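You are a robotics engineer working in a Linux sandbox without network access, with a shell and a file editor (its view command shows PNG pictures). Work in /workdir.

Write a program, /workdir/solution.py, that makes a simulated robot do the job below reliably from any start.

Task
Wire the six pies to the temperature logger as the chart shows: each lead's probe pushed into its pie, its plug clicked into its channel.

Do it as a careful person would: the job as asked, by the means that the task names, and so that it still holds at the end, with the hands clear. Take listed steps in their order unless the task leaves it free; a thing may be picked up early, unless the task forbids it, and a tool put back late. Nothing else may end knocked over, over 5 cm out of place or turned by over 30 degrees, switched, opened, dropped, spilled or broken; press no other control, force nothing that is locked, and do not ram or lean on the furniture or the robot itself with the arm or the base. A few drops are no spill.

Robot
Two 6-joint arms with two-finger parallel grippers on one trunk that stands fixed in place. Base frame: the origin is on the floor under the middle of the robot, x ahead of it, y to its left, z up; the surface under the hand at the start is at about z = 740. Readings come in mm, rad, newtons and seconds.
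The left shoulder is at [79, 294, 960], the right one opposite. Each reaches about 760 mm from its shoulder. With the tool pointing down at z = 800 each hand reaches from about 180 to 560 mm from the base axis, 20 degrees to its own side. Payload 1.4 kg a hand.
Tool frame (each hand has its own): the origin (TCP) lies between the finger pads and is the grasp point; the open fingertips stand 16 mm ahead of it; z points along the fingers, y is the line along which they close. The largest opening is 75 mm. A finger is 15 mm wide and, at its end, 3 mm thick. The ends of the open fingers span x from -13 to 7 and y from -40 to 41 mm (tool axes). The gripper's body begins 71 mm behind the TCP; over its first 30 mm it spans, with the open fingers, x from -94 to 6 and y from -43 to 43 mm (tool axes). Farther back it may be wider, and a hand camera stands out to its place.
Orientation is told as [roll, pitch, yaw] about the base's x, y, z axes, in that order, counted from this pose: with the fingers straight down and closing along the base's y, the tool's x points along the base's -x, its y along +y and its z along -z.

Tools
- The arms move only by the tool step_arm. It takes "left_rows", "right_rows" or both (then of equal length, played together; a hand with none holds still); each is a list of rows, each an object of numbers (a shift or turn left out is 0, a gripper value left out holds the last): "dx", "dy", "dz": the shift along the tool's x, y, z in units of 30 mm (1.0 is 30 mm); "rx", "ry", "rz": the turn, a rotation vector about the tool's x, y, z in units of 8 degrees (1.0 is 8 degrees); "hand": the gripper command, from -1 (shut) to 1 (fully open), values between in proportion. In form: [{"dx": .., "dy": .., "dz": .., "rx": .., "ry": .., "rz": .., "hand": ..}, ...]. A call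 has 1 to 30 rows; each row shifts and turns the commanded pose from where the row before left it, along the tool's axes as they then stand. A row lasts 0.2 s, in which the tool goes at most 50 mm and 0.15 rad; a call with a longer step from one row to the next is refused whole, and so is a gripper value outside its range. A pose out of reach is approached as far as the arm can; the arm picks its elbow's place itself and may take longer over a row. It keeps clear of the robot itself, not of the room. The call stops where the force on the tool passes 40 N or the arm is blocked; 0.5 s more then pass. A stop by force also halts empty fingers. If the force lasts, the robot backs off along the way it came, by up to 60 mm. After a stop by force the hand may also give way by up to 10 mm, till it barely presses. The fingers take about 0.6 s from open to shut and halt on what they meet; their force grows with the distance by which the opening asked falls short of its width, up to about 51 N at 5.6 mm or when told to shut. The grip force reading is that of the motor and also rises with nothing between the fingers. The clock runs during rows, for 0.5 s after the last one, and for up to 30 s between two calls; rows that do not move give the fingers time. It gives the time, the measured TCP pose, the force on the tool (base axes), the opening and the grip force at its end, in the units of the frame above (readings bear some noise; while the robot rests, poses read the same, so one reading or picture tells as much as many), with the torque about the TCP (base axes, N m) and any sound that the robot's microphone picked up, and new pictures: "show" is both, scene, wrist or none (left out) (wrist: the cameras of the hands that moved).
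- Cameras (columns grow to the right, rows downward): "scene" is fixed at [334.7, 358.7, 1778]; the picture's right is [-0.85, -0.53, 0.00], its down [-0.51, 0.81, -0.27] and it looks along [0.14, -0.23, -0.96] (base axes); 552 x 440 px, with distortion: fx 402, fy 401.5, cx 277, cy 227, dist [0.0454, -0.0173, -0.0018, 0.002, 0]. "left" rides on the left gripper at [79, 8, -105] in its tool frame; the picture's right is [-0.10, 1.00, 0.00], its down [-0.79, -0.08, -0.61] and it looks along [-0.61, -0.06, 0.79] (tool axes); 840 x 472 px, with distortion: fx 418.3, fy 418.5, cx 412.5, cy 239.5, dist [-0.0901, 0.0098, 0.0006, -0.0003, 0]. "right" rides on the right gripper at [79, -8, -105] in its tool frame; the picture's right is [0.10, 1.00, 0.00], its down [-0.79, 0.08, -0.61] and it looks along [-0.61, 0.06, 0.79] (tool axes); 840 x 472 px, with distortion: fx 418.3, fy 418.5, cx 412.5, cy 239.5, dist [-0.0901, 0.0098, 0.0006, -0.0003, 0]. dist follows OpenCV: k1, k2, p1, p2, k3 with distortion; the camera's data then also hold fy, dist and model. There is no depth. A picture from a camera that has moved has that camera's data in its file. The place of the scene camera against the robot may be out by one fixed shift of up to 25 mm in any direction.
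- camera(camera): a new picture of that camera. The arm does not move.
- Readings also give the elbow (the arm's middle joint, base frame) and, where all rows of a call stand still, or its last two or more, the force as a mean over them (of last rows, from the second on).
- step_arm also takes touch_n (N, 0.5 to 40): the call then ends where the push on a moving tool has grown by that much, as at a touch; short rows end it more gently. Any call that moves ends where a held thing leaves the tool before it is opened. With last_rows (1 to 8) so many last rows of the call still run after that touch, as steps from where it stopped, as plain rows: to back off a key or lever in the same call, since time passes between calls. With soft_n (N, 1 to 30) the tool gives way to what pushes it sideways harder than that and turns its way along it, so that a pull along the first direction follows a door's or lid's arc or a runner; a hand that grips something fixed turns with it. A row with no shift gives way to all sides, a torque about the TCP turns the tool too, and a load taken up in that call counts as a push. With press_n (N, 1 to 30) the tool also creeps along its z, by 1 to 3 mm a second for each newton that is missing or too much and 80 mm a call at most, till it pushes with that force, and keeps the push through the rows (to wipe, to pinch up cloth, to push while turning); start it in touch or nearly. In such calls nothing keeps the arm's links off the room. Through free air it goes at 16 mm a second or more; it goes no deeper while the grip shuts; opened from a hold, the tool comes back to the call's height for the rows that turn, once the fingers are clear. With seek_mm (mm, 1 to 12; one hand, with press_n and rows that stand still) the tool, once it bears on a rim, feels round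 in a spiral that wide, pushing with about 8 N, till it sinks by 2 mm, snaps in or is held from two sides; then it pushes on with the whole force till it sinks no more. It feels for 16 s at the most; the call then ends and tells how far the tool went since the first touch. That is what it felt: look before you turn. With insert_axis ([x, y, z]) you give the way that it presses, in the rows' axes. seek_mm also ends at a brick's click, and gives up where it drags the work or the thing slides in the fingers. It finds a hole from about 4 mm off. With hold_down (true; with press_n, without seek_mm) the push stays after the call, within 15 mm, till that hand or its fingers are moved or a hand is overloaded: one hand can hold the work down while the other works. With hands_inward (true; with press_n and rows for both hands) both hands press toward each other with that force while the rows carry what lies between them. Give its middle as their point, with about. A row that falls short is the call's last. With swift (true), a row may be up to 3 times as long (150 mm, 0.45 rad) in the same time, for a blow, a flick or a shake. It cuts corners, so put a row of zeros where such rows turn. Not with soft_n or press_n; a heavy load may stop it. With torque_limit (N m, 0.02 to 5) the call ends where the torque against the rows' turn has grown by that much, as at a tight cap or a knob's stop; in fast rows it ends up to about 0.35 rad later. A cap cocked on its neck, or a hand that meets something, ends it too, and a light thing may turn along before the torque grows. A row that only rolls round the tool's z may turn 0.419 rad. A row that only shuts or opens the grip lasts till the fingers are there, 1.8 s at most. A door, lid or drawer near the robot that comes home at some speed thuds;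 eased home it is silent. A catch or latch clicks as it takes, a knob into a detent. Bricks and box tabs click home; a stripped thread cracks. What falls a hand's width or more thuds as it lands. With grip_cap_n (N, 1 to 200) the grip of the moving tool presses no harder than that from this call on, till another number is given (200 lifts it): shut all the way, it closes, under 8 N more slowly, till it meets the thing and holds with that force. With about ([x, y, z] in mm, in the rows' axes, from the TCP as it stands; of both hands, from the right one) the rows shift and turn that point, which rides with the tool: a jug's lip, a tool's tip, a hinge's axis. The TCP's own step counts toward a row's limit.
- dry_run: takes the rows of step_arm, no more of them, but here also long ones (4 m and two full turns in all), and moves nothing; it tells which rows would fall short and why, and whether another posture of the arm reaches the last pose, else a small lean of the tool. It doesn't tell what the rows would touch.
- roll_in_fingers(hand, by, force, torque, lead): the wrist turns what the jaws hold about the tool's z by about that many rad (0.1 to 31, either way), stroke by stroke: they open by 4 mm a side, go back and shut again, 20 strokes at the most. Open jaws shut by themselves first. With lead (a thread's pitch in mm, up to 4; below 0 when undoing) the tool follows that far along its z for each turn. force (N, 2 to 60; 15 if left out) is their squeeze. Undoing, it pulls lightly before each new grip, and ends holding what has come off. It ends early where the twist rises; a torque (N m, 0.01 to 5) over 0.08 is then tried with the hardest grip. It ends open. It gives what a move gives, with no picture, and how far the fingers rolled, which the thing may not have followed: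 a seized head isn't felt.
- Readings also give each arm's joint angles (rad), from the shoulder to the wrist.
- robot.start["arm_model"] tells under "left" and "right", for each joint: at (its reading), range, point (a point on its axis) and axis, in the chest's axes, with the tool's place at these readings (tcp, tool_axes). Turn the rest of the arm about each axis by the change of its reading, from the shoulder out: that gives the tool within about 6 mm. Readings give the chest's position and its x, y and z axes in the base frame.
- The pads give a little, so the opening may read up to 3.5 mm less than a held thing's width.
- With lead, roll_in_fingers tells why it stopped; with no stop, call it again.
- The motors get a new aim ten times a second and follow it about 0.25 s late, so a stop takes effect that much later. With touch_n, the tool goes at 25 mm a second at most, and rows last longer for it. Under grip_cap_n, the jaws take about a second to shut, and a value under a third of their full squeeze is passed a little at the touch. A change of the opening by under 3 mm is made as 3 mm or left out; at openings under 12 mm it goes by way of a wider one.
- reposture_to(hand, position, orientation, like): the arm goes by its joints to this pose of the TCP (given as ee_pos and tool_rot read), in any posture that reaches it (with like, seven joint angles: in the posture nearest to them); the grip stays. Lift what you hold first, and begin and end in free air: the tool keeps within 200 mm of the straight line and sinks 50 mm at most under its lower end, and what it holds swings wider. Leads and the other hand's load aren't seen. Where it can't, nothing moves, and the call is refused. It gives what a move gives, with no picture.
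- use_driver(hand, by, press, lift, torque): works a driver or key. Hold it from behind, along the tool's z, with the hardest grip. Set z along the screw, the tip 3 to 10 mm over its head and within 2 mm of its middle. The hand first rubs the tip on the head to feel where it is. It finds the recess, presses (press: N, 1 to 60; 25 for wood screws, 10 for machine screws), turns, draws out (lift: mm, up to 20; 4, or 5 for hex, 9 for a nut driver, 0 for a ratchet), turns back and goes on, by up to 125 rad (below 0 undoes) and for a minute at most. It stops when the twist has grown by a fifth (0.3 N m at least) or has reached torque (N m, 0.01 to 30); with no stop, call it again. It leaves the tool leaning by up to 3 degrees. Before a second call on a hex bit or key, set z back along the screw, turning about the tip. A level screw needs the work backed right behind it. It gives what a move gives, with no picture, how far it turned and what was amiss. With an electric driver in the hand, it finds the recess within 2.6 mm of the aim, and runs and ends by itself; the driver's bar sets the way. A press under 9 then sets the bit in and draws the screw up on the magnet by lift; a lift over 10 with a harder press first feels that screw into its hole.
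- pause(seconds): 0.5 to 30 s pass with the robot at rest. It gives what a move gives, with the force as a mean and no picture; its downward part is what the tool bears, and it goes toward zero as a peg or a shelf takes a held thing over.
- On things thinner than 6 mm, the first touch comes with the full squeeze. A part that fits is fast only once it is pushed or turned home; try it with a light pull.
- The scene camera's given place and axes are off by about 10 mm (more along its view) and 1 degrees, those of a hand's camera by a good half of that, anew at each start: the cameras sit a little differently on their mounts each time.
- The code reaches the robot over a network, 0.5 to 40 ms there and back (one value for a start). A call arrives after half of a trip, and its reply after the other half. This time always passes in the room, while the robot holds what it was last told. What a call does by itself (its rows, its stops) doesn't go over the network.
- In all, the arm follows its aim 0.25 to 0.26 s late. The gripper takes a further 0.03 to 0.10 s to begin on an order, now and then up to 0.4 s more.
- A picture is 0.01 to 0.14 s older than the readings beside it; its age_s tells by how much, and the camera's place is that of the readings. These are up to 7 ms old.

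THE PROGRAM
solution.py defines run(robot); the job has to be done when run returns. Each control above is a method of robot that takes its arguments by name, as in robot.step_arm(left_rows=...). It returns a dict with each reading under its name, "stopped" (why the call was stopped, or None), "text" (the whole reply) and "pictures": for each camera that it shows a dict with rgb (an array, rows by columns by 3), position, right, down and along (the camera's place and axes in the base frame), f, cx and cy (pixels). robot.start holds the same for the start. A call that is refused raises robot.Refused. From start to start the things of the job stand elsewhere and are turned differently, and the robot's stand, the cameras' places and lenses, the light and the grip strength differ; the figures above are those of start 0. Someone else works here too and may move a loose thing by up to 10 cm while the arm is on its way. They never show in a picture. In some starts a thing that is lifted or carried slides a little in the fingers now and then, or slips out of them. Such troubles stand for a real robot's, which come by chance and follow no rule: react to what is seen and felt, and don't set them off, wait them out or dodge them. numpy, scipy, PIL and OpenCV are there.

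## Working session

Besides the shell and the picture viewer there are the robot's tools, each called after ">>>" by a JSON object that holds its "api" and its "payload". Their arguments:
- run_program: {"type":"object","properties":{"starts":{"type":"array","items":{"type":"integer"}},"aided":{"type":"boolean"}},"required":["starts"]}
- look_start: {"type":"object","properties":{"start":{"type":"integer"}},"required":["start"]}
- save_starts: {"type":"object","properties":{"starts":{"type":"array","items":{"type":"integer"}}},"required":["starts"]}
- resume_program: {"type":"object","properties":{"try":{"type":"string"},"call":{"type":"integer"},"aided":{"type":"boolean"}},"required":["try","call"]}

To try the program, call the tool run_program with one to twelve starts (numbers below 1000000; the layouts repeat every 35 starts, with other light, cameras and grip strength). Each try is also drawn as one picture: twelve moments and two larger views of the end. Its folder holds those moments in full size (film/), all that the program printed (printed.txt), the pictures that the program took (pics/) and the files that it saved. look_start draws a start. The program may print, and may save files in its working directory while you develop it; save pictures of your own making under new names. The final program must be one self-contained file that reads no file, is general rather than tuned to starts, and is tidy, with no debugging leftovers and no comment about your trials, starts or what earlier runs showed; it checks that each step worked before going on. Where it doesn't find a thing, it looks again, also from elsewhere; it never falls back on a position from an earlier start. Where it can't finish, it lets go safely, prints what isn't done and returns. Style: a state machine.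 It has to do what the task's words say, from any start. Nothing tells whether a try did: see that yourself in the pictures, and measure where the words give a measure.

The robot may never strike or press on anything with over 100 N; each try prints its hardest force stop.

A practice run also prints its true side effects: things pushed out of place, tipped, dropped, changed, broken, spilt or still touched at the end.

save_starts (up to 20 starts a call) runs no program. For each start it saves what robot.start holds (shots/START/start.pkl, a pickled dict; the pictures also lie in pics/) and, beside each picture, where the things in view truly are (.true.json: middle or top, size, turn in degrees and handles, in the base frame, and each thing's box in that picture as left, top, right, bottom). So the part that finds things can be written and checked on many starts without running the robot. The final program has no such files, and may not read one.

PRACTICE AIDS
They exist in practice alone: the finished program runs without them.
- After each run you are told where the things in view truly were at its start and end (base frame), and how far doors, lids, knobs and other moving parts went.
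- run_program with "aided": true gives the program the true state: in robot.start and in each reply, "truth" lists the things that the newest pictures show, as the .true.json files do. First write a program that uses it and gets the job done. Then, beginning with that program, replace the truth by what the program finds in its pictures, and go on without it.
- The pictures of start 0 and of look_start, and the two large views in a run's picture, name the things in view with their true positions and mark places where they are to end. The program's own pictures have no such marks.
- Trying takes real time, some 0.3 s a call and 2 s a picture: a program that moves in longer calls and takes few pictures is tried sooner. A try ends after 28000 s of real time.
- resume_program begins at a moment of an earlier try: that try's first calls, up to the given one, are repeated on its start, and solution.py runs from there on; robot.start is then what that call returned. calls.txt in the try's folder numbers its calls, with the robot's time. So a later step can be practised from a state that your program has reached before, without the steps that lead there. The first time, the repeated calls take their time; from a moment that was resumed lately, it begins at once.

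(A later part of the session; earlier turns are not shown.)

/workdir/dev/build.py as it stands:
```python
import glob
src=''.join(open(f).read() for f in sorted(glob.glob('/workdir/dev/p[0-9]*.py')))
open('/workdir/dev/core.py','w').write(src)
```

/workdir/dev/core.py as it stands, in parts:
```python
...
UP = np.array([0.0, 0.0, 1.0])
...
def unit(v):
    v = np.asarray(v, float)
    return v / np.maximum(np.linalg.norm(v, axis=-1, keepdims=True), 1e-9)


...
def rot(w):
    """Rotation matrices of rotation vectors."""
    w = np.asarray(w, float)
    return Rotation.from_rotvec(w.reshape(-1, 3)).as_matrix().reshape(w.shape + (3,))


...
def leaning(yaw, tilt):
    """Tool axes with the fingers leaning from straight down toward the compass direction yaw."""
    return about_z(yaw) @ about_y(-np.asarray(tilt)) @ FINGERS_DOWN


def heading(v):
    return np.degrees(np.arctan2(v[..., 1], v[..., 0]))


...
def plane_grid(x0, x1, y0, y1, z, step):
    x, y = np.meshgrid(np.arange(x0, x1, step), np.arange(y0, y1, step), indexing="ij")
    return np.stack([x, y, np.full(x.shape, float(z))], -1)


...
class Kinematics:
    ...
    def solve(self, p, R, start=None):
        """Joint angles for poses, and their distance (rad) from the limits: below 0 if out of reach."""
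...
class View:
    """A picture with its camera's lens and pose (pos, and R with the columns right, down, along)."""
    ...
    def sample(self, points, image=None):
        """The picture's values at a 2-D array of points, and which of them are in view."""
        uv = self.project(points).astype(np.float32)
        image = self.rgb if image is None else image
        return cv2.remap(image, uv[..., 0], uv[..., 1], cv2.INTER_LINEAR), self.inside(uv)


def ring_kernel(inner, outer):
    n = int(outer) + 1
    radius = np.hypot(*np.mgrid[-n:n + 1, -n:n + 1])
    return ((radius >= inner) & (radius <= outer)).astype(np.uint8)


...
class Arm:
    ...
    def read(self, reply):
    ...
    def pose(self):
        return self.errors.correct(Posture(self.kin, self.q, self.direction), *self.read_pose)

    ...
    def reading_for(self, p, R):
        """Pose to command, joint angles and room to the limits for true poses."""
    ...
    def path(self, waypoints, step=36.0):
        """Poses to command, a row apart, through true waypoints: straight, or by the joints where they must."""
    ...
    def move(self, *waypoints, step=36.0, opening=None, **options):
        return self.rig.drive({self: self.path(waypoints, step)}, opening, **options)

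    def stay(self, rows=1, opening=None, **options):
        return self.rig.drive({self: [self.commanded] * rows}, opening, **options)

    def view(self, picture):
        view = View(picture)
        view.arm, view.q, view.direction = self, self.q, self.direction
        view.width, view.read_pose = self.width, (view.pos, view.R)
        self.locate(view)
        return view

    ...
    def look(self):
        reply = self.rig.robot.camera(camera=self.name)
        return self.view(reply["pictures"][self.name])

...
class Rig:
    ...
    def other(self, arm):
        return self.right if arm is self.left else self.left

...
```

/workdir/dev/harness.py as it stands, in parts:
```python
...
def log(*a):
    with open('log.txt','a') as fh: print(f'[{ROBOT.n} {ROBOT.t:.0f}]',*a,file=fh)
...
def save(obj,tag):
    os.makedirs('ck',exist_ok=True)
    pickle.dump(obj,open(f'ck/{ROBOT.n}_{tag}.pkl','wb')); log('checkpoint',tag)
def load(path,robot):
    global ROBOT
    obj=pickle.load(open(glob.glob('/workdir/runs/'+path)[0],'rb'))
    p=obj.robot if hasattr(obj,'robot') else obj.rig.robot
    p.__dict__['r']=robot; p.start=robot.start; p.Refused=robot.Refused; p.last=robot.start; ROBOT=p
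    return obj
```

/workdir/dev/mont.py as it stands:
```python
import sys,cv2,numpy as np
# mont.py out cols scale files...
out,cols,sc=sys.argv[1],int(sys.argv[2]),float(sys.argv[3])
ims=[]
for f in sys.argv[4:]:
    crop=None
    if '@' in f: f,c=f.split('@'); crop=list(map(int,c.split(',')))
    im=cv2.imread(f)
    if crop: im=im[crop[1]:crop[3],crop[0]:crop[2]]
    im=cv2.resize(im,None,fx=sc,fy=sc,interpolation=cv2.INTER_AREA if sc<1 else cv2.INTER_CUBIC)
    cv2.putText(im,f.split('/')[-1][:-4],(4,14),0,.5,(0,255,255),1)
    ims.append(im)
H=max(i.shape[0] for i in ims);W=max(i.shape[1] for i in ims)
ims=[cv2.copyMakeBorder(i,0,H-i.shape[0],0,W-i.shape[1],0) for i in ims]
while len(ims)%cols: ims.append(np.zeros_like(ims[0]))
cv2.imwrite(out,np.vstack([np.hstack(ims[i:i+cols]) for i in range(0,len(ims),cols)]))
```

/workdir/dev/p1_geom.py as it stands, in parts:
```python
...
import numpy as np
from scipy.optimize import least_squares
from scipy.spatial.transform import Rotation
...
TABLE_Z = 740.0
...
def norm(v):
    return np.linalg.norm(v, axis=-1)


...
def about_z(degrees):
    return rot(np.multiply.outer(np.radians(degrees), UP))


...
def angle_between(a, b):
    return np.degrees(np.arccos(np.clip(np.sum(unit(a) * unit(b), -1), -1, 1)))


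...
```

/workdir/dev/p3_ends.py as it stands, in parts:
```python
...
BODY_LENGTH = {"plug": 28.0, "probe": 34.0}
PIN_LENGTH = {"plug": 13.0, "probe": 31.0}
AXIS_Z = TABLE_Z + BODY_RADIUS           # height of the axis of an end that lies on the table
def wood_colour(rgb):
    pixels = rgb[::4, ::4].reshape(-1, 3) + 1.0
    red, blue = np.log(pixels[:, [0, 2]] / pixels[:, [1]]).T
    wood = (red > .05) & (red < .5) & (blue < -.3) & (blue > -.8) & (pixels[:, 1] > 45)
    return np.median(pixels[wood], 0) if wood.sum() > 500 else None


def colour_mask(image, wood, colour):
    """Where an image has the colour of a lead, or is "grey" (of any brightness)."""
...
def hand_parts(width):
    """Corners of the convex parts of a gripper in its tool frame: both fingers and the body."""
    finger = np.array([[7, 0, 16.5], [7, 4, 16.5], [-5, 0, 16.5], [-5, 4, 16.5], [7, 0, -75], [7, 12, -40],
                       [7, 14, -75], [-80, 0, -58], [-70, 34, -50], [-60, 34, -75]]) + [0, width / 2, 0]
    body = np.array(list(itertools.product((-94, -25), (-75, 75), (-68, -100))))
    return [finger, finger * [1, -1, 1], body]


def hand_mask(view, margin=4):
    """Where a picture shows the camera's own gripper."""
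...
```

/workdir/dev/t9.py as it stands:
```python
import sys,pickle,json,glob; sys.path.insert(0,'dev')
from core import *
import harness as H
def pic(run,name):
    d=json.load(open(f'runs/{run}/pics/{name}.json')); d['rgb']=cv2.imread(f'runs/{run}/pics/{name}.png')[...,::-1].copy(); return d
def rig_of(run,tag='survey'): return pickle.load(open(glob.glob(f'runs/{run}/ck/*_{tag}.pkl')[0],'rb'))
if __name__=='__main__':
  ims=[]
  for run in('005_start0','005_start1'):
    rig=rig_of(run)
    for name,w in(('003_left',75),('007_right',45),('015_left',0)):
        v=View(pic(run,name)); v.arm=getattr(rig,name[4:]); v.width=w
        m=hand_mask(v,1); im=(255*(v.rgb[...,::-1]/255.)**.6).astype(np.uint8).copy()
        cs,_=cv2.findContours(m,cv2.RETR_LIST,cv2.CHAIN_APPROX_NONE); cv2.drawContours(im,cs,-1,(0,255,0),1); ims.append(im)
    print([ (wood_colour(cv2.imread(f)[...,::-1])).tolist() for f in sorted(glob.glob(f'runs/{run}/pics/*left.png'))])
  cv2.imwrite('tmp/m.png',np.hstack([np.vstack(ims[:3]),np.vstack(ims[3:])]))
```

View /workdir/tmp/m.png

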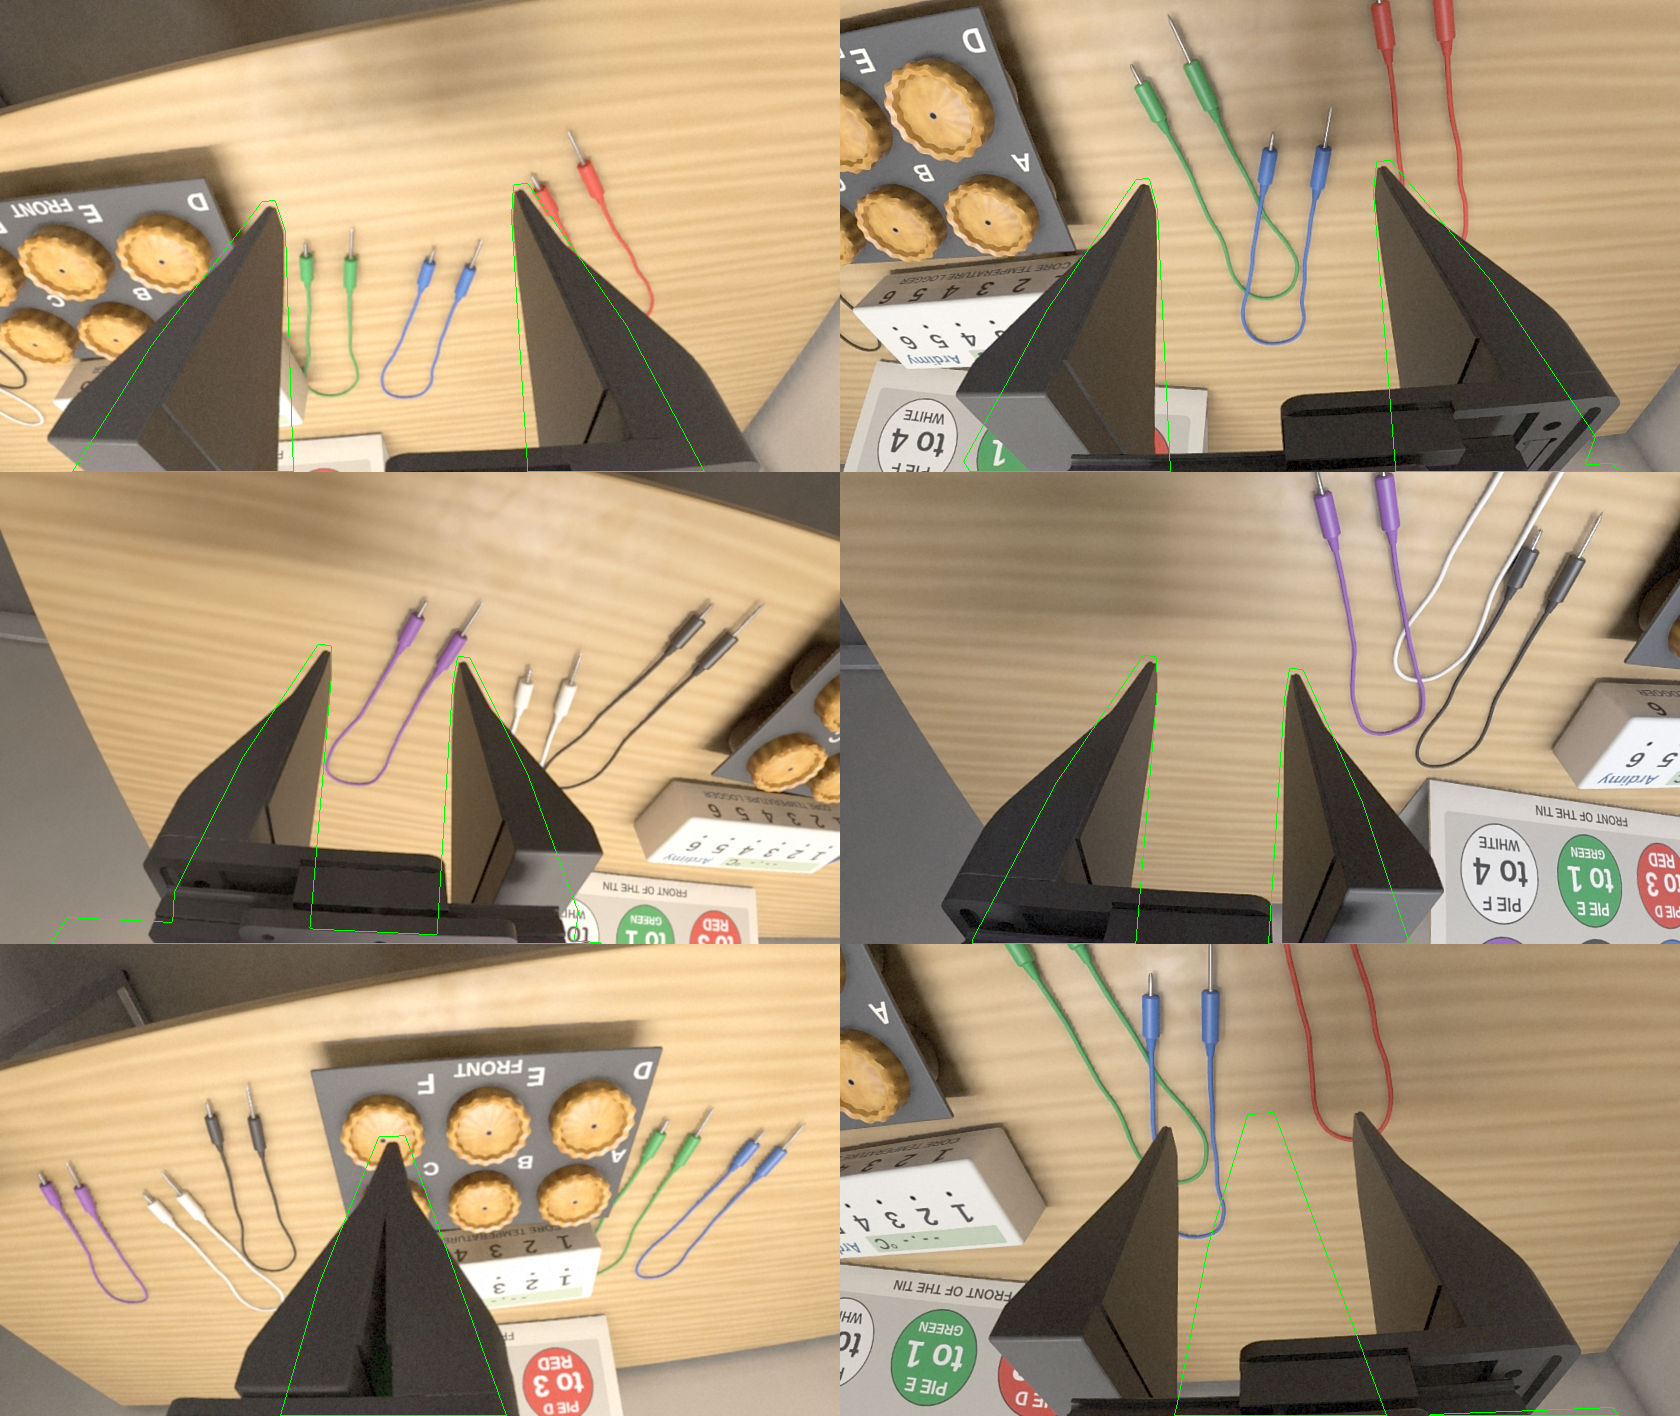

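```bash
cd /workdir; python3 - <<'E'
s=open('dev/p3_ends.py').read()
s=s.replace('''[7, 0, -75], [7, 12, -40],
                       [7, 14, -75], [-80, 0, -58], [-70, 34, -50], [-60, 34, -75]])''','''[7, 0, -75], [7, 31, -55],
                       [7, 31, -75], [-80, 0, -58], [-70, 34, -50], [-60, 34, -75]])''')
s=s.replace("(-94, -25), (-75, 75), (-68, -100)","(-94, 0), (-60, 60), (-57, -100)")
s+='''

class End:
    """A probe or plug: the middle of its body's front face, and the direction in which its pin points."""

    def __init__(self, kind, front, axis):
        self.kind, self.front, self.axis = kind, front, axis

    def along(self, distance):
        return self.front + np.multiply.outer(distance, self.axis)

    @property
    def tip(self):
        return self.along(PIN_LENGTH[self.kind])

    @property
    def middle(self):
        return self.along(-BODY_LENGTH[self.kind] / 2)


def strip_along(view, image, point, axis, along, across):
    """A picture's values on a strip that follows an axis and faces the camera; NaN out of view."""
    points = point + along[:, None] * axis
    sideways = unit(np.cross(points - view.pos, axis))
    values, seen = view.sample(points[:, None] + across[:, None] * sideways[:, None], image)
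    values = values.astype(np.float32)
    values[~seen | (view.sample(points[:, None] + 0 * across[:, None], view.hidden)[0] > 0)] = np.nan
    return values


def lying_ends(view, colour, middle, half):
    """The ends of one colour that lie on a patch of the table."""
    step = .8
    grid = plane_grid(middle[0] - half[0], middle[0] + half[0], middle[1] - half[1], middle[1] + half[1], AXIS_Z, step)
    image, seen = view.sample(grid)
    seen &= view.sample(grid, view.hidden)[0] == 0
    mask = (colour_mask(cv2.GaussianBlur(image, (0, 0), .7), view.wood, colour) & seen).astype(np.uint8)
    mask = cv2.morphologyEx(mask, cv2.MORPH_CLOSE, np.ones((3, 3)))
    thick = cv2.morphologyEx(mask, cv2.MORPH_OPEN, ring_kernel(0, 4.2 / step))
    count, labels, stats, _ = cv2.connectedComponentsWithStats(thick)
    ends = []
    for label in range(1, count):
        if 120 < stats[label, 4] * step ** 2 < 900:
            points = grid[labels == label]
            centre = points.mean(0)
            axis = np.linalg.svd(points - centre, full_matrices=False)[2][0]
            ends.append((centre, axis,stats[label, 4] * step ** 2))
    return ends
'''
open('dev/p3_ends.py','w').write(s)
E
python3 dev/build.py; cat > dev/t10.py <<'E'
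import sys; sys.path.insert(0,'dev')
from t9 import *
ims=[]
for run,names in(('005_start0',['003_left','004_right']),('005_start1',['003_left','004_right'])):
    rig=rig_of(run)
    for name in names:
        arm=getattr(rig,name[4:]); d=pic(run,name); v=View(d)
        q,_=arm.kin.solve(v.pos-v.R@arm.mount[1].T@arm.mount[0],v.R@arm.mount[1].T)
        arm.q=q; arm.width=75; v=arm.view(d); v.hidden=hand_mask(v); v.wood=wood_colour(v.rgb)
        for c in (('red','green','blue') if arm.side>0 else ('black','white','purple')):
            for ce,ax,area in lying_ends(v,c,(400,arm.side*300),(220,280)):
                if ax[0]>0: ax=-ax
                print(run,c,ce,heading(-ax).round(1),area)
                st=strip_along(v,v.rgb,ce,ax,np.arange(-45,55,.25),np.arange(-12,12.01,.25))
                st=np.nan_to_num(st).astype(np.uint8)[...,::-1].copy(); st[::40,:6]=0; ims.append(st[::-1])
cv2.imwrite('tmp/m.png',np.hstack(ims))
E
python3 dev/t10.py
```

```text
005_start0 red [411.9 499.9 746. ] 26.1 380.80000000000007
005_start0 green [458.3 260.9 746. ] -16.0 311.0400000000001
005_start0 green [470.9 296.2 746. ] -15.7 372.4800000000001
005_start0 blue [484.3 360.9 746. ] -19.5 275.84000000000003
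005_start0 blue [500.8 394.1 746. ] -19.8 359.68000000000006
005_start0 purple [ 421.3 -359.1  746. ] -14.6 263.0400000000001
005_start0 purple [ 433.1 -324.6  746. ] -14.3 330.24000000000007
005_start1 red [268.2 436.1 746. ] 12.2 314.88000000000005
005_start1 red [268.5 473.9 746. ] 13.4 293.12000000000006
005_start1 green [294.9 318.3 746. ] 15.8 384.6400000000001
005_start1 green [301.6 281.8 746. ] 15.2 332.1600000000001
005_start1 blue [358.6 355.9 746. ] -14.7 283.52000000000004
005_start1 blue [363.5 394.9 746. ] -9.9 346.24000000000007
005_start1 black [ 340.2 -167.5  746. ] -2.3 181.76000000000005
005_start1 white [596.5 -32.6 746. ] 49.4 566.4000000000001
005_start1 purple [ 313.9 -268.5  746. ] 22.6 344.32000000000005
005_start1 purple [ 324.7 -304.2  746. ] 23.0 279.0400000000001
```

View /workdir/tmp/m.png

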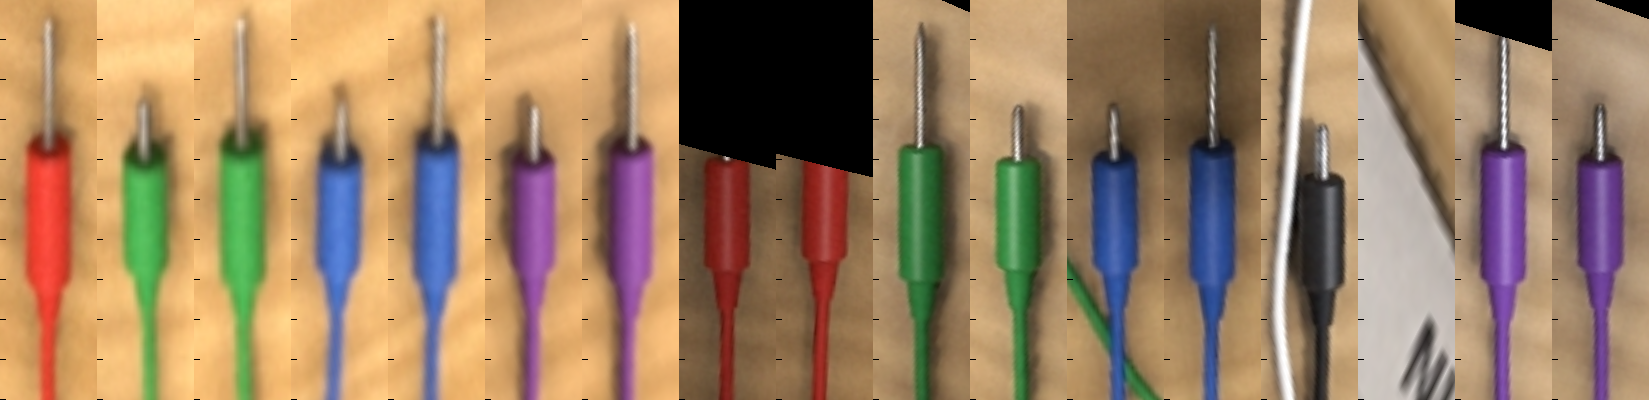

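```bash
cd /workdir; cat > dev/t11.py <<'E'
import sys; sys.path.insert(0,'dev')
from t9 import *
ims=[]
for f,c in(('runs/005_start0/pics/007_right.png',(480,100,800,300)),('runs/005_start1/pics/007_right.png',(480,0,800,200)),('shots/14/pics/000_right.png',(150,20,470,220)),('shots/19/pics/000_right.png',(80,20,400,220))):
    rgb=cv2.imread(f)[...,::-1]; w=wood_colour(rgb)
    im=cv2.GaussianBlur(rgb[c[1]:c[3],c[0]:c[2]],(0,0),.7)
    r=np.log((im+3.)/(w+3)); a=r[...,0]-r[...,1]; b=r[...,2]-r[...,1]; l=r.mean(-1)
    g=lambda x,s:np.repeat(np.clip(128+x*s,0,255).astype(np.uint8)[...,None],3,-1)
    m=np.zeros_like(im); m[colour_mask(im,w,'black')]=(255,0,0); m[colour_mask(im,w,'white')]=(255,255,255)
    ims.append(np.hstack([im[...,::-1],g(a,400),g(b,300),g(l,100),m]))
cv2.imwrite('tmp/m.png',np.vstack(ims))
E
python3 dev/t11.py
```

```text
(no output)
```

View /workdir/tmp/m.png

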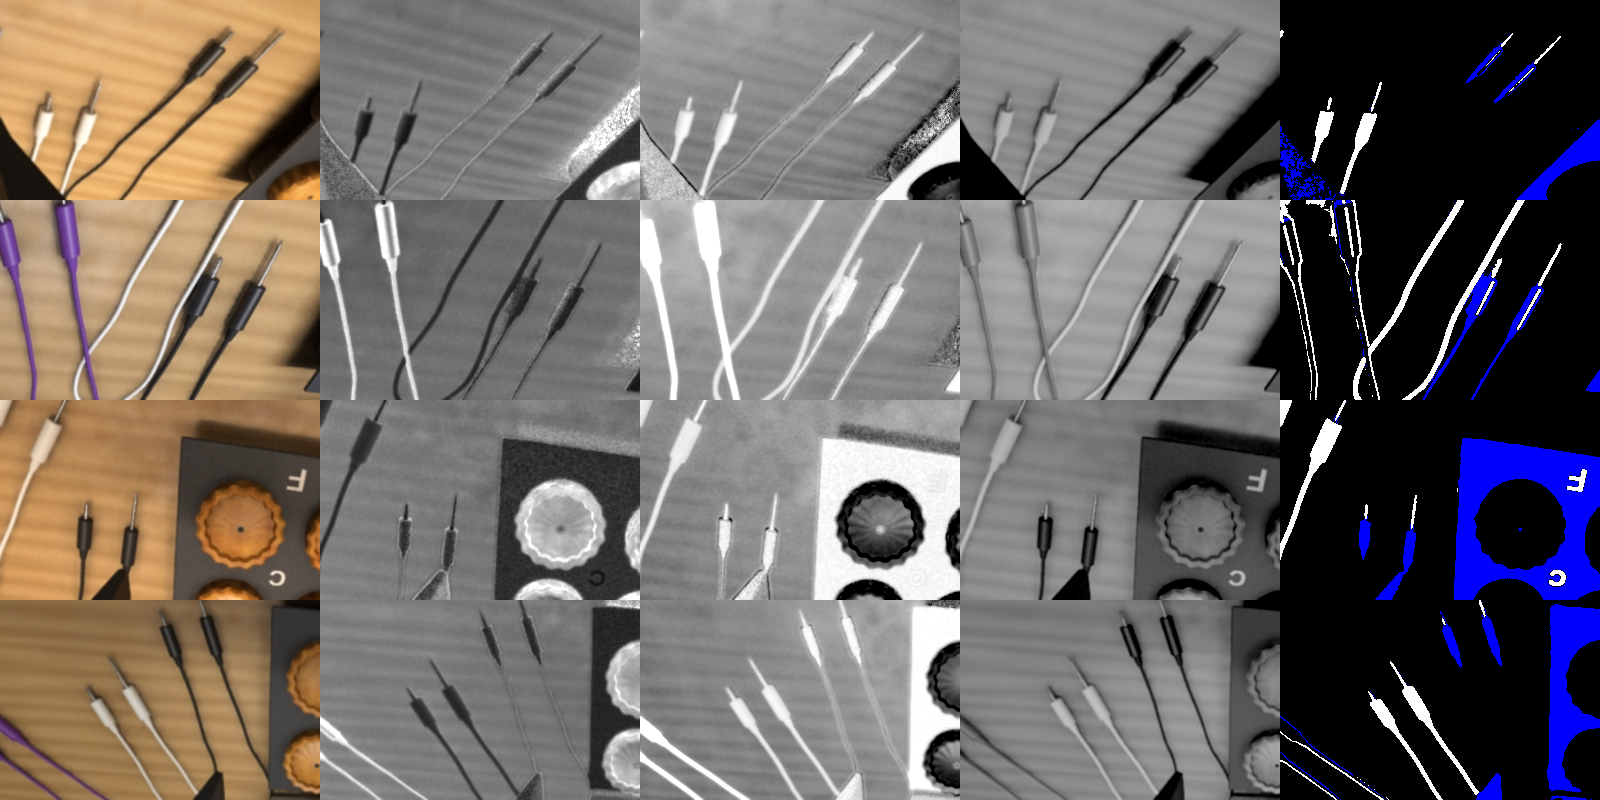

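```bash
cd /workdir; cat > dev/p3_ends.py <<'E'


# ---------------------------------------------------------------- the leads' ends in pictures

# Logarithms of red/green and blue/green, less those of the table's wood.
TINTS = {"wood": (0, 0), "crust": (.3, -.35), "grey": (-.17, .36), "red": (.85, .3), "green": (-.9, -.13),
         "blue": (-.6, 1.0), "purple": (.4, 1.35)}
BODY_RADIUS = 5.5
BODY_LENGTH = {"plug": 26.0, "probe": 32.0}
PIN_LENGTH = {"plug": 14.0, "probe": 32.0}
AXIS_Z = TABLE_Z + BODY_RADIUS           # height of the axis of an end that lies on the table


def wood_colour(rgb):
    pixels = rgb[::4, ::4].reshape(-1, 3) + 1.0
    red, blue = np.log(pixels[:, [0, 2]] / pixels[:, [1]]).T
    wood = (red > .05) & (red < .5) & (blue < -.3) & (blue > -.8) & (pixels[:, 1] > 45)
    return np.median(pixels[wood], 0) if wood.sum() > 500 else None


def ramp(x):
    return np.clip(x + .5, 0, 1)


def hand_parts(width):
    """Corners of the convex parts of a gripper in its tool frame: both fingers and the body."""
    finger = np.array([[7, 0, 16.5], [7, 4, 16.5], [-5, 0, 16.5], [-5, 4, 16.5], [7, 0, -75], [7, 31, -55],
                       [7, 31, -75], [-80, 0, -58], [-70, 34, -50], [-60, 34, -75]]) + [0, width / 2, 0]
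    body = np.array(list(itertools.product((-94, 0), (-60, 60), (-57, -100))))
    return [finger, finger * [1, -1, 1], body]


def hand_mask(view):
    """Where a picture shows the camera's own gripper."""
    p, R = view.arm.camera_mount
    mask = np.zeros(view.rgb.shape[:2], np.uint8)
    for corners in hand_parts(view.width):
        cv2.fillConvexPoly(mask, cv2.convexHull(view.pixels((corners - p) @ R).astype(np.int32)), 1)
    return mask


def colour_maps(view, colour):
    """Three layers from 0 to 1: a lead's colour, the grey of steel, and what is not hidden by the own hand."""
    image = cv2.GaussianBlur(view.rgb.astype(np.float32), (0, 0), .8)
    ratio = np.log((image + 3) / np.float32(view.wood + 3))
    tint = ratio[..., [0, 2]] - ratio[..., [1]]
    distance = {name: norm(tint - np.float32(centre)) for name, centre in TINTS.items()}

    def share(name):
        return ramp((np.min([d for other, d in distance.items() if other != name], 0) - distance[name]) / .3)

    grey = share("grey")
    if colour in ("black", "white"):
        brightness = cv2.morphologyEx(ratio.mean(-1), cv2.MORPH_OPEN, ring_kernel(0, 3.2))
        own = grey * ramp((brightness + .1) / .3 if colour == "white" else -(brightness + .2) / .3)
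    else:
        own = share(colour)
    return np.dstack([own, grey, 1 - hand_mask(view)]).astype(np.float32)


class End:
    """A probe or plug: the middle of its body's front face, and the direction in which its pin points."""

    def __init__(self, kind, front, axis):
        self.kind, self.front, self.axis = kind, front, axis

    def along(self, distance):
        return self.front + np.multiply.outer(distance, self.axis)

    @property
    def tip(self):
        return self.along(PIN_LENGTH[self.kind])

    @property
    def middle(self):
        return self.along(-BODY_LENGTH[self.kind] / 2)

    def strip(self, view, along, across):
        """Points beside the axis, as a camera sees it."""
        points = self.along(along)
        return points + np.asarray(across)[..., None] * unit(np.cross(points - view.pos, self.axis))


def outline_score(view, maps, end):
    """How well the colour's edges follow an end's outline (0 to 1), and the share of the outline in view."""
    length, r = BODY_LENGTH[end.kind], BODY_RADIUS
    bulge = r / max(np.tan(np.radians(min(89, 90 - abs(90 - angle_between(end.middle - view.pos, end.axis))))), .4)
    sides = [(s, r, 0, 1) for s in np.linspace(2 - length, -2, 8)]
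    front = [(bulge * np.sqrt(1 - (t / r) ** 2), t, 1, 0) for t in (2.5, 3.2, 3.9)]
    rear = [(-length - bulge * .6, 4.4, -1, .3), (-length - 7, 2.8, 0, 1), (-length - 11, 2.3, 0, 1)]
    edge = np.array(sides + front + rear)
    edge = np.vstack([edge, edge * [1, -1, 1, -1]])
    steps = np.array([-2.2, -1.2, -.4, .4, 1.2, 2.2])
    points = end.strip(view, edge[:, [0]] + steps * edge[:, [2]], edge[:, [1]] + steps * edge[:, [3]])
    values, seen = view.sample(points, maps)
    seen = (seen & (values[..., 2] > .5)).all(1)
    contrast = values[..., 0] @ -np.sign(steps) / 3
    return np.sum(contrast * seen) / max(seen.sum(), 18), seen.mean()


def pin_score(view, maps, end, first, last):
    """How much greyer than its sides a stretch of the axis ahead of the body is; NaN if it is hidden."""
    values, seen = view.sample(end.strip(view, np.arange(first, last)[:, None], [[-4.5, -1, 0, 1, 4.5]]), maps)
    seen = (seen & (values[..., 2] > .5)).all(1)
    grey = values[seen, :, 1]
    return np.mean(grey[:, 1:4].max(1) - grey[:, [0, 4]].min(1)) if seen.mean() > .5 else np.nan


def fit_lying(view, maps, kind, middle, yaw):
    """The end of a kind that fits the picture best near a place on the table."""
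    def end_at(x):
        axis = about_z(x[2])[:, 0]
        return End(kind, np.r_[x[:2], middle[2]] + axis * BODY_LENGTH[kind] / 2, axis)

    start = np.r_[middle[:2], yaw]
    best = minimize(lambda x: -outline_score(view, maps, end_at(x))[0], start, method="Nelder-Mead",
                    options=dict(initial_simplex=start + np.vstack([[0, 0, 0], np.diag([1.5, 1.5, 5])]),
                                 xatol=.15, fatol=.003))
    end = end_at(best.x)
    end.outline, end.seen = outline_score(view, maps, end)
    pin, needle = pin_score(view, maps, end, 5, 12), pin_score(view, maps, end, 19, 29)
    end.sure = np.isfinite(pin + needle) and end.seen > .7
    end.score = end.outline + .3 * np.nan_to_num(pin) + .4 * np.nan_to_num(needle - .3) * (1 if kind == "probe" else -1)
    return end


def lying_ends(view, colour, middle, half, z=AXIS_Z):
    """The ends of one colour that lie level in a patch, the clearest first."""
    maps = colour_maps(view, colour)
    grid = plane_grid(middle[0] - half[0], middle[0] + half[0], middle[1] - half[1], middle[1] + half[1], z, 1.5)
    values, seen = view.sample(grid, maps)
    own = values[..., 0] * values[..., 2] * seen
    offsets = 1.5 * np.stack(np.mgrid[-11:12, -11:12], -1)
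    yaws, responses = np.arange(0, 180, 15), []
    for yaw in yaws:
        along, across = np.abs(np.moveaxis(offsets @ about_z(yaw)[:2, :2], -1, 0))
        inner, outer = (along < 13) & (across < 4.5), (along < 13) & (across > 8) & (across < 12)
        responses.append(cv2.filter2D(own, -1, inner / inner.sum() - 1.3 * outer / outer.sum()))
    best = np.max(responses, 0)
    peaks = np.argwhere((best == cv2.dilate(best, ring_kernel(0, 6))) & (best > .38))
    ends = []
    for i, j in sorted(peaks, key=lambda ij: -best[tuple(ij)])[:6]:
        yaw = yaws[np.argmax([response[i, j] for response in responses])]
        fits = [fit_lying(view, maps, kind, grid[i, j], yaw + flip) for kind in BODY_LENGTH for flip in (0, 180)]
        ends.append(max(fits, key=lambda end: end.score))
    ends = sorted((end for end in ends if end.outline > .3 and end.score > .45), key=lambda end: -end.score)
    return [end for k, end in enumerate(ends) if all(norm(end.middle - other.middle) > 9 for other in ends[:k])]
E
sed -i 's/from scipy.optimize import least_squares/from scipy.optimize import least_squares, minimize/' dev/p1_geom.py
python3 dev/build.py; cat > dev/t10.py <<'E'
import sys,time; sys.path.insert(0,'dev')
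from t9 import *
ims=[]
for run,names in(('005_start0',['003_left','004_right','007_right']),('005_start1',['003_left','004_right','007_right'])):
    rig=rig_of(run)
    for name in names:
        arm=getattr(rig,name[4:]); d=pic(run,name); v=View(d)
        q,_=arm.kin.solve(v.pos-v.R@arm.mount[1].T@arm.mount[0],v.R@arm.mount[1].T)
        arm.q=q; arm.width=45 if name[:3]=='007' else 75; v=arm.view(d); v.wood=wood_colour(v.rgb)
        for c in (('red','green','blue') if arm.side>0 else ('black','white','purple')):
            t=time.time()
            for e in lying_ends(v,c,(400,arm.side*300),(220,280)):
                print(run,name,c,e.kind,e.middle,heading(-e.axis).round(1),f'{e.outline:.2f} {e.score:.2f} {e.seen:.2f}',e.sure,round(time.time()-t,2))
E
python3 dev/t10.py
```

```text
005_start0 003_left red probe [411.8 500.  745.5] 26.3 0.82 1.40 1.00 True 0.19
005_start0 003_left red plug [425.7 465.6 745.5] 26.3 0.54 0.96 0.43 False 0.19
005_start0 003_left green probe [471.3 296.1 745.5] -15.0 0.79 1.36 1.00 True 0.15
005_start0 003_left green plug [458.6 260.7 745.5] -15.8 0.79 1.21 1.00 True 0.15
005_start0 003_left blue probe [502.3 393.7 745.5] -20.8 0.64 1.15 1.00 True 0.17
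005_start0 003_left blue probe [487.4 360.1 745.5] 161.5 0.43 1.00 1.00 True 0.17
005_start0 004_right black plug [ 381.3 -110.9  745.5] -19.6 0.42 0.54 1.00 True 0.38
005_start0 004_right white probe [ 467.5 -251.5  745.5] -170.4 0.38 0.96 0.61 False 0.28
005_start0 004_right white probe [ 546.3 -241.2  745.5] -172.8 0.34 0.89 1.00 True 0.28
005_start0 004_right white plug [ 533.2 -247.9  745.5] 175.8 0.34 0.46 1.00 True 0.28
005_start0 004_right purple probe [ 434.4 -324.6  745.5] -14.2 0.69 1.26 1.00 True 0.17
005_start0 004_right purple plug [ 422.1 -359.2  745.5] -13.8 0.69 1.10 1.00 True 0.17
005_start0 007_right white probe [ 461.8 -217.9  745.5] 7.3 0.72 1.30 1.00 True 0.2
005_start0 007_right white plug [ 466.7 -254.5  745.5] 8.1 0.73 1.15 0.79 True 0.2
005_start0 007_right purple probe [ 435.3 -327.3  745.5] -14.9 0.71 1.28 1.00 True 0.16
005_start0 007_right purple plug [ 423.2 -361.9  745.5] -14.6 0.72 1.13 1.00 True 0.16
005_start1 003_left red plug [264.9 473.3 745.5] 12.5 0.94 0.94 0.68 False 0.38
005_start1 003_left red plug [267.3 435.9 745.5] 12.3 0.93 0.93 0.79 False 0.38
005_start1 003_left red plug [321.3 442.8 745.5] -176.1 0.34 0.46 1.00 True 0.38
005_start1 003_left green probe [293.8 317.9 745.5] 16.1 0.93 1.39 1.00 True 0.36
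005_start1 003_left green plug [300.6 281.4 745.5] 15.8 0.93 1.26 1.00 True 0.36
005_start1 003_left blue probe [363.4 395.  745.5] -9.9 0.81 1.39 1.00 True 0.16
005_start1 003_left blue plug [358.2 356.  745.5] -13.8 0.85 1.27 1.00 True 0.16
005_start1 004_right black plug [ 345.2 -164.1  745.5] -2.6 0.66 1.08 1.00 True 0.38
005_start1 004_right black probe [ 354.9 -126.8  745.5] 175.0 0.38 0.95 1.00 True 0.38
005_start1 004_right black plug [292.2 -26.8 745.5] -176.1 0.41 0.53 0.57 False 0.38
005_start1 004_right white probe [ 363.  -173.1  745.5] -2.6 0.38 0.84 1.00 True 0.41
005_start1 004_right white plug [ 299.3 -164.4  745.5] 178.1 0.34 0.67 1.00 True 0.41
005_start1 004_right white plug [ 269.1 -160.6  745.5] -177.0 0.42 0.54 0.75 True 0.41
005_start1 004_right white plug [591.6 -51.4 745.5] -103.1 0.36 0.48 0.57 False 0.41
005_start1 004_right white plug [ 348.1 -214.8  745.5] 177.3 0.34 0.46 1.00 True 0.41
005_start1 004_right purple probe [ 314.1 -268.4  745.5] 22.8 0.84 1.15 1.00 True 0.18
005_start1 004_right purple plug [ 324.6 -304.3  745.5] 22.0 0.83 1.11 1.00 True 0.18
005_start1 007_right black probe [ 349.8 -127.9  745.5] 178.5 0.37 0.95 1.00 True 0.4
005_start1 007_right black probe [ 348.8 -165.6  745.5] -2.8 0.60 0.78 1.00 True 0.4
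005_start1 007_right black plug [ 607.5 -151.1  745.5] 27.2 0.40 0.77 0.64 False 0.4
005_start1 007_right black plug [ 589.1 -155.5  745.5] -6.3 0.38 0.75 0.82 True 0.4
005_start1 007_right black plug [359.  -25.8 745.5] -176.5 0.44 0.56 0.61 False 0.4
005_start1 007_right white probe [ 372.7 -174.1  745.5] -174.3 0.31 0.70 1.00 True 0.41
005_start1 007_right white plug [ 586.  -143.6  745.5] 15.5 0.42 0.54 1.00 True 0.41
005_start1 007_right white plug [ 350.8 -216.3  745.5] 178.5 0.35 0.47 1.00 True 0.41
005_start1 007_right purple plug [ 324.6 -305.5  745.5] 23.1 0.86 1.05 1.00 False 0.24
005_start1 007_right purple probe [ 312.7 -270.4  745.5] -157.3 0.80 0.83 0.79 True 0.24
005_start1 007_right purple plug [ 479.  -199.7  745.5] -172.1 0.33 0.47 1.00 True 0.24
```

```bash
cd /workdir; cat > dev/t12.py <<'E'
import sys,time; sys.path.insert(0,'dev')
from t9 import *
rig=rig_of('005_start1'); G,T=rig.left,rig.right
print(np.degrees(G.kin.low),np.degrees(G.kin.high))
b=np.radians(35)
for p in ([300,100,900],[330,150,900],[330,230,880],[380,50,950],[300,0,950],[400,200,950]):
  for yaw in(-20,-35,-50):
    s=''
    for tilt in(10,25,35):
      for lean in (0,20):
        R=leaning(yaw,tilt); p=np.array(p,float)
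        n=R@[-np.cos(b),0,np.sin(b)]; z=R[:,1]
        z=unit(z-UP*np.tan(np.radians(lean))); x=unit(n-z*(n@z))
        RT=np.c_[x,np.cross(z,x),z]
        s+=f'  t{tilt} l{lean}: {G.reading_for(p,R)[3]:.2f} {T.reading_for(p+R@[19,0,26],RT)[3]:.2f}'
    print(p,yaw,s)
E
python3 dev/t12.py
```

```text
[-148.  -88.    2.  -88.    2. -118.] [173. 118. 175.  88. 178. 118.]
[300. 100. 900.] -20   t10 l0: 0.69 -0.65  t10 l20: 0.69 0.56  t25 l0: 0.91 -0.84  t25 l20: 0.91 0.50  t35 l0: 0.76 -0.94  t35 l20: 0.76 0.39
[300. 100. 900.] -35   t10 l0: 0.70 -0.38  t10 l20: 0.70 0.62  t25 l0: 0.92 -0.55  t25 l20: 0.92 0.56  t35 l0: 0.73 -0.66  t35 l20: 0.73 0.51
[300. 100. 900.] -50   t10 l0: 0.70 0.00  t10 l20: 0.70 0.77  t25 l0: 0.92 -0.15  t25 l20: 0.92 0.71  t35 l0: 0.74 -0.24  t35 l20: 0.74 0.67
[330. 150. 900.] -20   t10 l0: 0.70 0.01  t10 l20: 0.70 0.69  t25 l0: 0.91 -0.09  t25 l20: 0.91 0.55  t35 l0: 0.73 -0.15  t35 l20: 0.73 0.39
[330. 150. 900.] -35   t10 l0: 0.70 0.07  t10 l20: 0.70 0.75  t25 l0: 0.90 0.03  t25 l20: 0.90 0.68  t35 l0: 0.72 0.00  t35 l20: 0.72 0.52
[330. 150. 900.] -50   t10 l0: 0.69 0.18  t10 l20: 0.69 0.84  t25 l0: 0.92 0.14  t25 l20: 0.92 0.82  t35 l0: 0.75 0.11  t35 l20: 0.75 0.66
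[330. 230. 880.] -20   t10 l0: 0.80 0.20  t10 l20: 0.80 0.78  t25 l0: 0.74 0.17  t25 l20: 0.74 0.58  t35 l0: 0.57 0.16  t35 l20: 0.57 0.42
[330. 230. 880.] -35   t10 l0: 0.79 0.27  t10 l20: 0.79 0.72  t25 l0: 0.75 0.24  t25 l20: 0.75 0.71  t35 l0: 0.59 0.22  t35 l20: 0.59 0.54
[330. 230. 880.] -50   t10 l0: 0.77 0.40  t10 l20: 0.77 0.63  t25 l0: 0.79 0.36  t25 l20: 0.79 0.64  t35 l0: 0.65 0.34  t35 l20: 0.65 0.66
[380.  50. 950.] -20   t10 l0: 0.36 0.03  t10 l20: 0.36 0.64  t25 l0: 0.63 -0.07  t25 l20: 0.63 0.44  t35 l0: 0.74 -0.16  t35 l20: 0.74 0.28
[380.  50. 950.] -35   t10 l0: 0.37 0.05  t10 l20: 0.37 0.66  t25 l0: 0.64 -0.03  t25 l20: 0.64 0.59  t35 l0: 0.76 -0.14  t35 l20: 0.76 0.42
[380.  50. 950.] -50   t10 l0: 0.37 0.11  t10 l20: 0.37 0.75  t25 l0: 0.64 0.05  t25 l20: 0.64 0.72  t35 l0: 0.75 0.02  t35 l20: 0.75 0.56
[300.   0. 950.] -20   t10 l0: 0.40 -0.86  t10 l20: 0.40 0.28  t25 l0: 0.67 -1.26  t25 l20: 0.67 0.25  t35 l0: 0.76 -1.51  t35 l20: 0.76 0.24
[300.   0. 950.] -35   t10 l0: 0.41 -0.69  t10 l20: 0.41 0.32  t25 l0: 0.69 -1.07  t25 l20: 0.69 0.28  t35 l0: 0.79 -1.33  t35 l20: 0.79 0.26
[300.   0. 950.] -50   t10 l0: 0.42 -0.30  t10 l20: 0.42 0.43  t25 l0: 0.69 -0.58  t25 l20: 0.69 0.39  t35 l0: 0.80 -0.77  t35 l20: 0.80 0.36
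[400. 200. 950.] -20   t10 l0: 0.47 0.39  t10 l20: 0.47 0.75  t25 l0: 0.76 0.36  t25 l20: 0.76 0.52  t35 l0: 0.86 0.34  t35 l20: 0.86 0.36
[400. 200. 950.] -35   t10 l0: 0.46 0.43  t10 l20: 0.46 0.71  t25 l0: 0.75 0.39  t25 l20: 0.75 0.65  t35 l0: 0.85 0.37  t35 l20: 0.85 0.48
[400. 200. 950.] -50   t10 l0: 0.44 0.52  t10 l20: 0.44 0.63  t25 l0: 0.72 0.48  t25 l20: 0.72 0.65  t35 l0: 0.82 0.44  t35 l20: 0.82 0.61
```

```bash
cd /workdir; cat > solution.py <<'E'
import sys; sys.path.insert(0,'/workdir/dev')
from core import *
import harness as H, time
def see(arm):
    v=arm.look(); v.wood=wood_colour(v.rgb); return v
def run(robot):
    rig=H.load('005_start1/ck/*_survey.pkl',robot)
    G,T=rig.left,rig.right
    e=End('plug',np.array([300.6,281.4,745.5])+13*about_z(195.8)[:,0],about_z(195.8)[:,0])
    def grasp(e,h):
        R=leaning(heading(-e.axis),0)
        return e.along(-17)-R@[-2,0,12]+UP*h,R
    G.move(grasp(e,60),opening=30)
    for h in (60,12):
        G.move(grasp(e,h))
        v=see(G)
        es=lying_ends(v,'green',e.middle,(30,30))
        H.log([(x.kind,x.middle,heading(-x.axis),x.score) for x in es],G.pose[0]-grasp(e,h)[0])
        e=es[0]
    G.move(grasp(e,4))
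    G.stay(2)
    for k in range(8):
        G.move(grasp(e,2-2*k)); 
        H.log(k,G.pose[0]-grasp(e,0)[0],G.force)
        if k==3: see(G)
    G.move(grasp(e,-1)); see(G); H.log(G.pose[0]-grasp(e,0)[0],G.force)
    G.stay(1,opening=0,grip_cap_n=15); see(G)
    H.log(G.width)
    G.move(grasp(e,60)); see(G)
    R=rot(np.radians(-20)*about_z(-35)[:,0])@leaning(-35,20); p=np.array([300,190,900.])
    G.move((p,R)); see(G)
    b=np.radians(35); n=np.array([-np.cos(b),0,np.sin(b)]); z=np.array([0,1.,0]); RT=np.c_[n,np.cross(z,n),z]
    def pusher(beta,back=0,L=25,r=3):
        b=np.radians(beta); c=np.array([-2,0,10])+L*np.array([np.sin(b),0,np.cos(b)])-r*np.array([-np.cos(b),0,np.sin(b)])
        pg,Rg=G.pose
        return pg+Rg@(c-RT@[6,0,8+back]),Rg@RT
    H.log(R,pusher(115,80))
    T.move(pusher(115,120),opening=0); see(T)
    T.move(pusher(115,30)); see(T); see(G)
    H.save(rig,'met')
E
true
```

```text
(no output)
```

>>> {"api": "resume_program", "payload": {"try": "005_start1", "call": 65, "aided": true}}

```text
start 1: the program ran to its end; ended at 89 s after 29 calls; force stops 0; side effects: lg green lead plug is still touched; picture: runs/006_start1/film.png
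truly, at the start (base frame, mm): red lead middle [410.0, 470.0, 743.0]; red probe middle [275.0, 465.0, 746.0], turned -80.0 degrees; red plug middle [288.0, 429.0, 746.0], turned -80.0 degrees; blue lead middle [503.0, 339.0, 744.0]; blue probe middle [375.0, 387.0, 746.0], turned -102.0 degrees; blue plug middle [378.0, 345.0, 746.0], turned -106.0 degrees; green lead middle [436.0, 317.0, 743.0]; green probe middle [303.0, 304.0, 746.0], turned -76.0 degrees; green plug middle [317.0, 269.0, 746.0], turned -76.0 degrees; black lead middle [473.0, -164.0, 743.0]; black probe middle [342.0, -135.0, 746.0], turned -94.0 degrees; black plug middle [345.0, -173.0, 746.0], turned -94.0 degrees; white lead middle [365.0, -208.0, 743.0]; white probe middle [238.0, -164.0, 746.0], turned -101.0 degrees; white plug middle [237.0, -203.0, 746.0], turned -101.0 degrees; purple lead middle [431.0, -257.0, 744.0]
truly, at the end (base frame, mm): red lead middle [410.0, 470.0, 743.0]; red probe middle [275.0, 465.0, 746.0], turned -80.0 degrees; red plug middle [288.0, 429.0, 746.0], turned -80.0 degrees; blue lead middle [503.0, 335.0, 743.0]; blue probe middle [375.0, 387.0, 746.0], turned -102.0 degrees; blue plug middle [378.0, 341.0, 746.0], turned -110.0 degrees; green lead middle [417.0, 206.0, 811.0]; green probe middle [299.0, 314.0, 746.0], turned -117.0 degrees; green plug middle [315.0, 176.0, 893.0], turned -126.0 degrees; black lead middle [473.0, -164.0, 743.0]; black probe middle [342.0, -135.0, 746.0], turned -94.0 degrees; black plug middle [345.0, -173.0, 746.0], turned -94.0 degrees; white lead middle [365.0, -208.0, 743.0]; white probe middle [238.0, -164.0, 746.0], turned -101.0 degrees; white plug middle [237.0, -203.0, 746.0], turned -101.0 degrees; purple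 lead middle [431.0, -257.0, 744.0]
```

```bash
cd /workdir; R=runs/006_start1; cat $R/log.txt; cut -c1-220 $R/trace.txt; ls $R/pics | grep png; python3 dev/mont.py tmp/m.png 3 .75 $(ls $R/pics/*.png | grep -v scene | tail -10)
```

```text
[68 69] [('plug', array([302.3, 280.7, 745.5]), np.float64(15.34197053032501), np.float64(1.340216770374571))] [0.6 0.5 2. ]
[70 70] [('plug', array([303.1, 281. , 745.5]), np.float64(15.51624932390069), np.float64(1.3344688235249902))] [1.9 0.2 1.6]
[73 73] 0 [0.8 0.6 3.4] [0.4 0.5 1. ]
[74 73] 1 [1.  0.5 1.4] [-2.2  0.8  2.8]
[75 74] 2 [ 1.6  0.5 -0.3] [-0.2  1.   1.4]
[76 75] 3 [ 0.3  0.4 -3. ] [-0.6  0.5  1.3]
[78 76] 4 [ 0.1  0.6 -4.3] [0.  0.  1.3]
[79 76] 5 [ 0.8  0.5 -5.4] [-0.3  0.8  3.6]
[80 77] 6 [ 0.8  0.6 -5.5] [-0.3  0.6  4.5]
[81 78] 7 [ 0.8  0.4 -5.7] [-0.4  1.1  6.2]
[83 78] [-3.5  0.3 -3.1] [ 0.2  0.5 -1.6]
[85 80] 11.2
[89 84] [[-0.8  0.5  0.1]
 [ 0.4  0.8 -0.5]
 [-0.3 -0.3 -0.9]] (array([231.9, 137.4, 925.7]), array([[ 0.7, -0.4,  0.5],
       [-0.6, -0.1,  0.8],
       [-0.3, -0.9, -0.3]]))
[94 89] checkpoint met
66 68.3 step_arm {'left_rows': 5} [320.9, 269.0, 824.5] F[-3.4, 1.2, 1.2] w29.9 g0.1
67 69.0 step_arm {'left_rows': 1} [320.5, 268.5, 823.9] F[-0.1, 0.9, 0.0] w29.9 g0.1
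68 69.0 camera {'camera': 'left'}
69 70.3 step_arm {'left_rows': 2} [322.1, 266.4, 774.4] F[0.2, 0.9, 0.5] w29.9 g0.0
70 70.3 camera {'camera': 'left'}
71 71.1 step_arm {'left_rows': 1} [321.9, 266.8, 765.5] F[3.5, -0.4, -1.4] w29.9 g0.1
72 72.0 step_arm {'left_rows': 2} [321.4, 266.7, 765.4] F[0.4, 0.1, 0.0] w29.9 g0.0
73 72.7 step_arm {'left_rows': 1} [321.4, 266.9, 764.0] F[0.4, 0.5, 1.0] w29.9 g0.1
74 73.4 step_arm {'left_rows': 1} [321.6, 266.7, 762.0] F[-2.2, 0.8, 2.8] w29.9 g0.1
75 74.2 step_arm {'left_rows': 1} [322.2, 266.6, 760.3] F[-0.2, 1.0, 1.4] w29.9 g0.1
76 74.9 step_arm {'left_rows': 1} [320.8, 266.5, 757.5] F[-0.6, 0.5, 1.3] w29.9 g0.0
77 74.9 camera {'camera': 'left'}
78 75.6 step_arm {'left_rows': 1} [320.5, 266.7, 756.1] F[0.0, 0.0, 1.3] w29.9 g0.2
79 76.3 step_arm {'left_rows': 1} [321.1, 266.6, 755.1] F[-0.3, 0.8, 3.6] w29.9 g0.4
80 77.1 step_arm {'left_rows': 1} [321.1, 266.7, 754.9] F[-0.3, 0.6, 4.5] w29.9 g0.5
81 77.8 step_arm {'left_rows': 1} [321.1, 266.5, 754.7] F[-0.4, 1.1, 6.2] w30.2 g0.9
82 78.5 step_arm {'left_rows': 1} [316.9, 266.7, 757.4] F[0.2, 0.5, -1.6] w29.9 g0.0
83 78.5 camera {'camera': 'left'}
84 80.4 step_arm {'left_rows': 1, 'grip_cap_n': 15} [318.8, 266.1, 758.4] F[1.0, 0.5, -0.3] w11.2 g16.4
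85 80.4 camera {'camera': 'left'}
86 81.5 step_arm {'left_rows': 2} [321.8, 267.5, 820.0] F[4.2, -1.1, -3.0] w11.2 g16.7
87 81.5 camera {'camera': 'left'}
88 83.6 step_arm {'left_rows': 8} [312.3, 176.9, 908.6] F[-2.1, 0.8, -2.0] w11.2 g17.0
89 83.6 camera {'camera': 'left'}
90 88.0 step_arm {'right_rows': 19} [229.1, 99.2, 945.1] F[-1.5, -2.9, 1.4] w0.0 g42.3
91 88.0 camera {'camera': 'right'}
92 89.2 step_arm {'right_rows': 3} [278.6, 169.5, 916.8] F[-1.7, -2.2, 1.5] w0.0 g43.2
93 89.2 camera {'camera': 'right'}
94 89.2 camera {'camera': 'left'}
080_left.png
082_left.png
090_left.png
096_left.png
099_left.png
101_left.png
103_left.png
106_right.png
108_right.png
109_left.png
```

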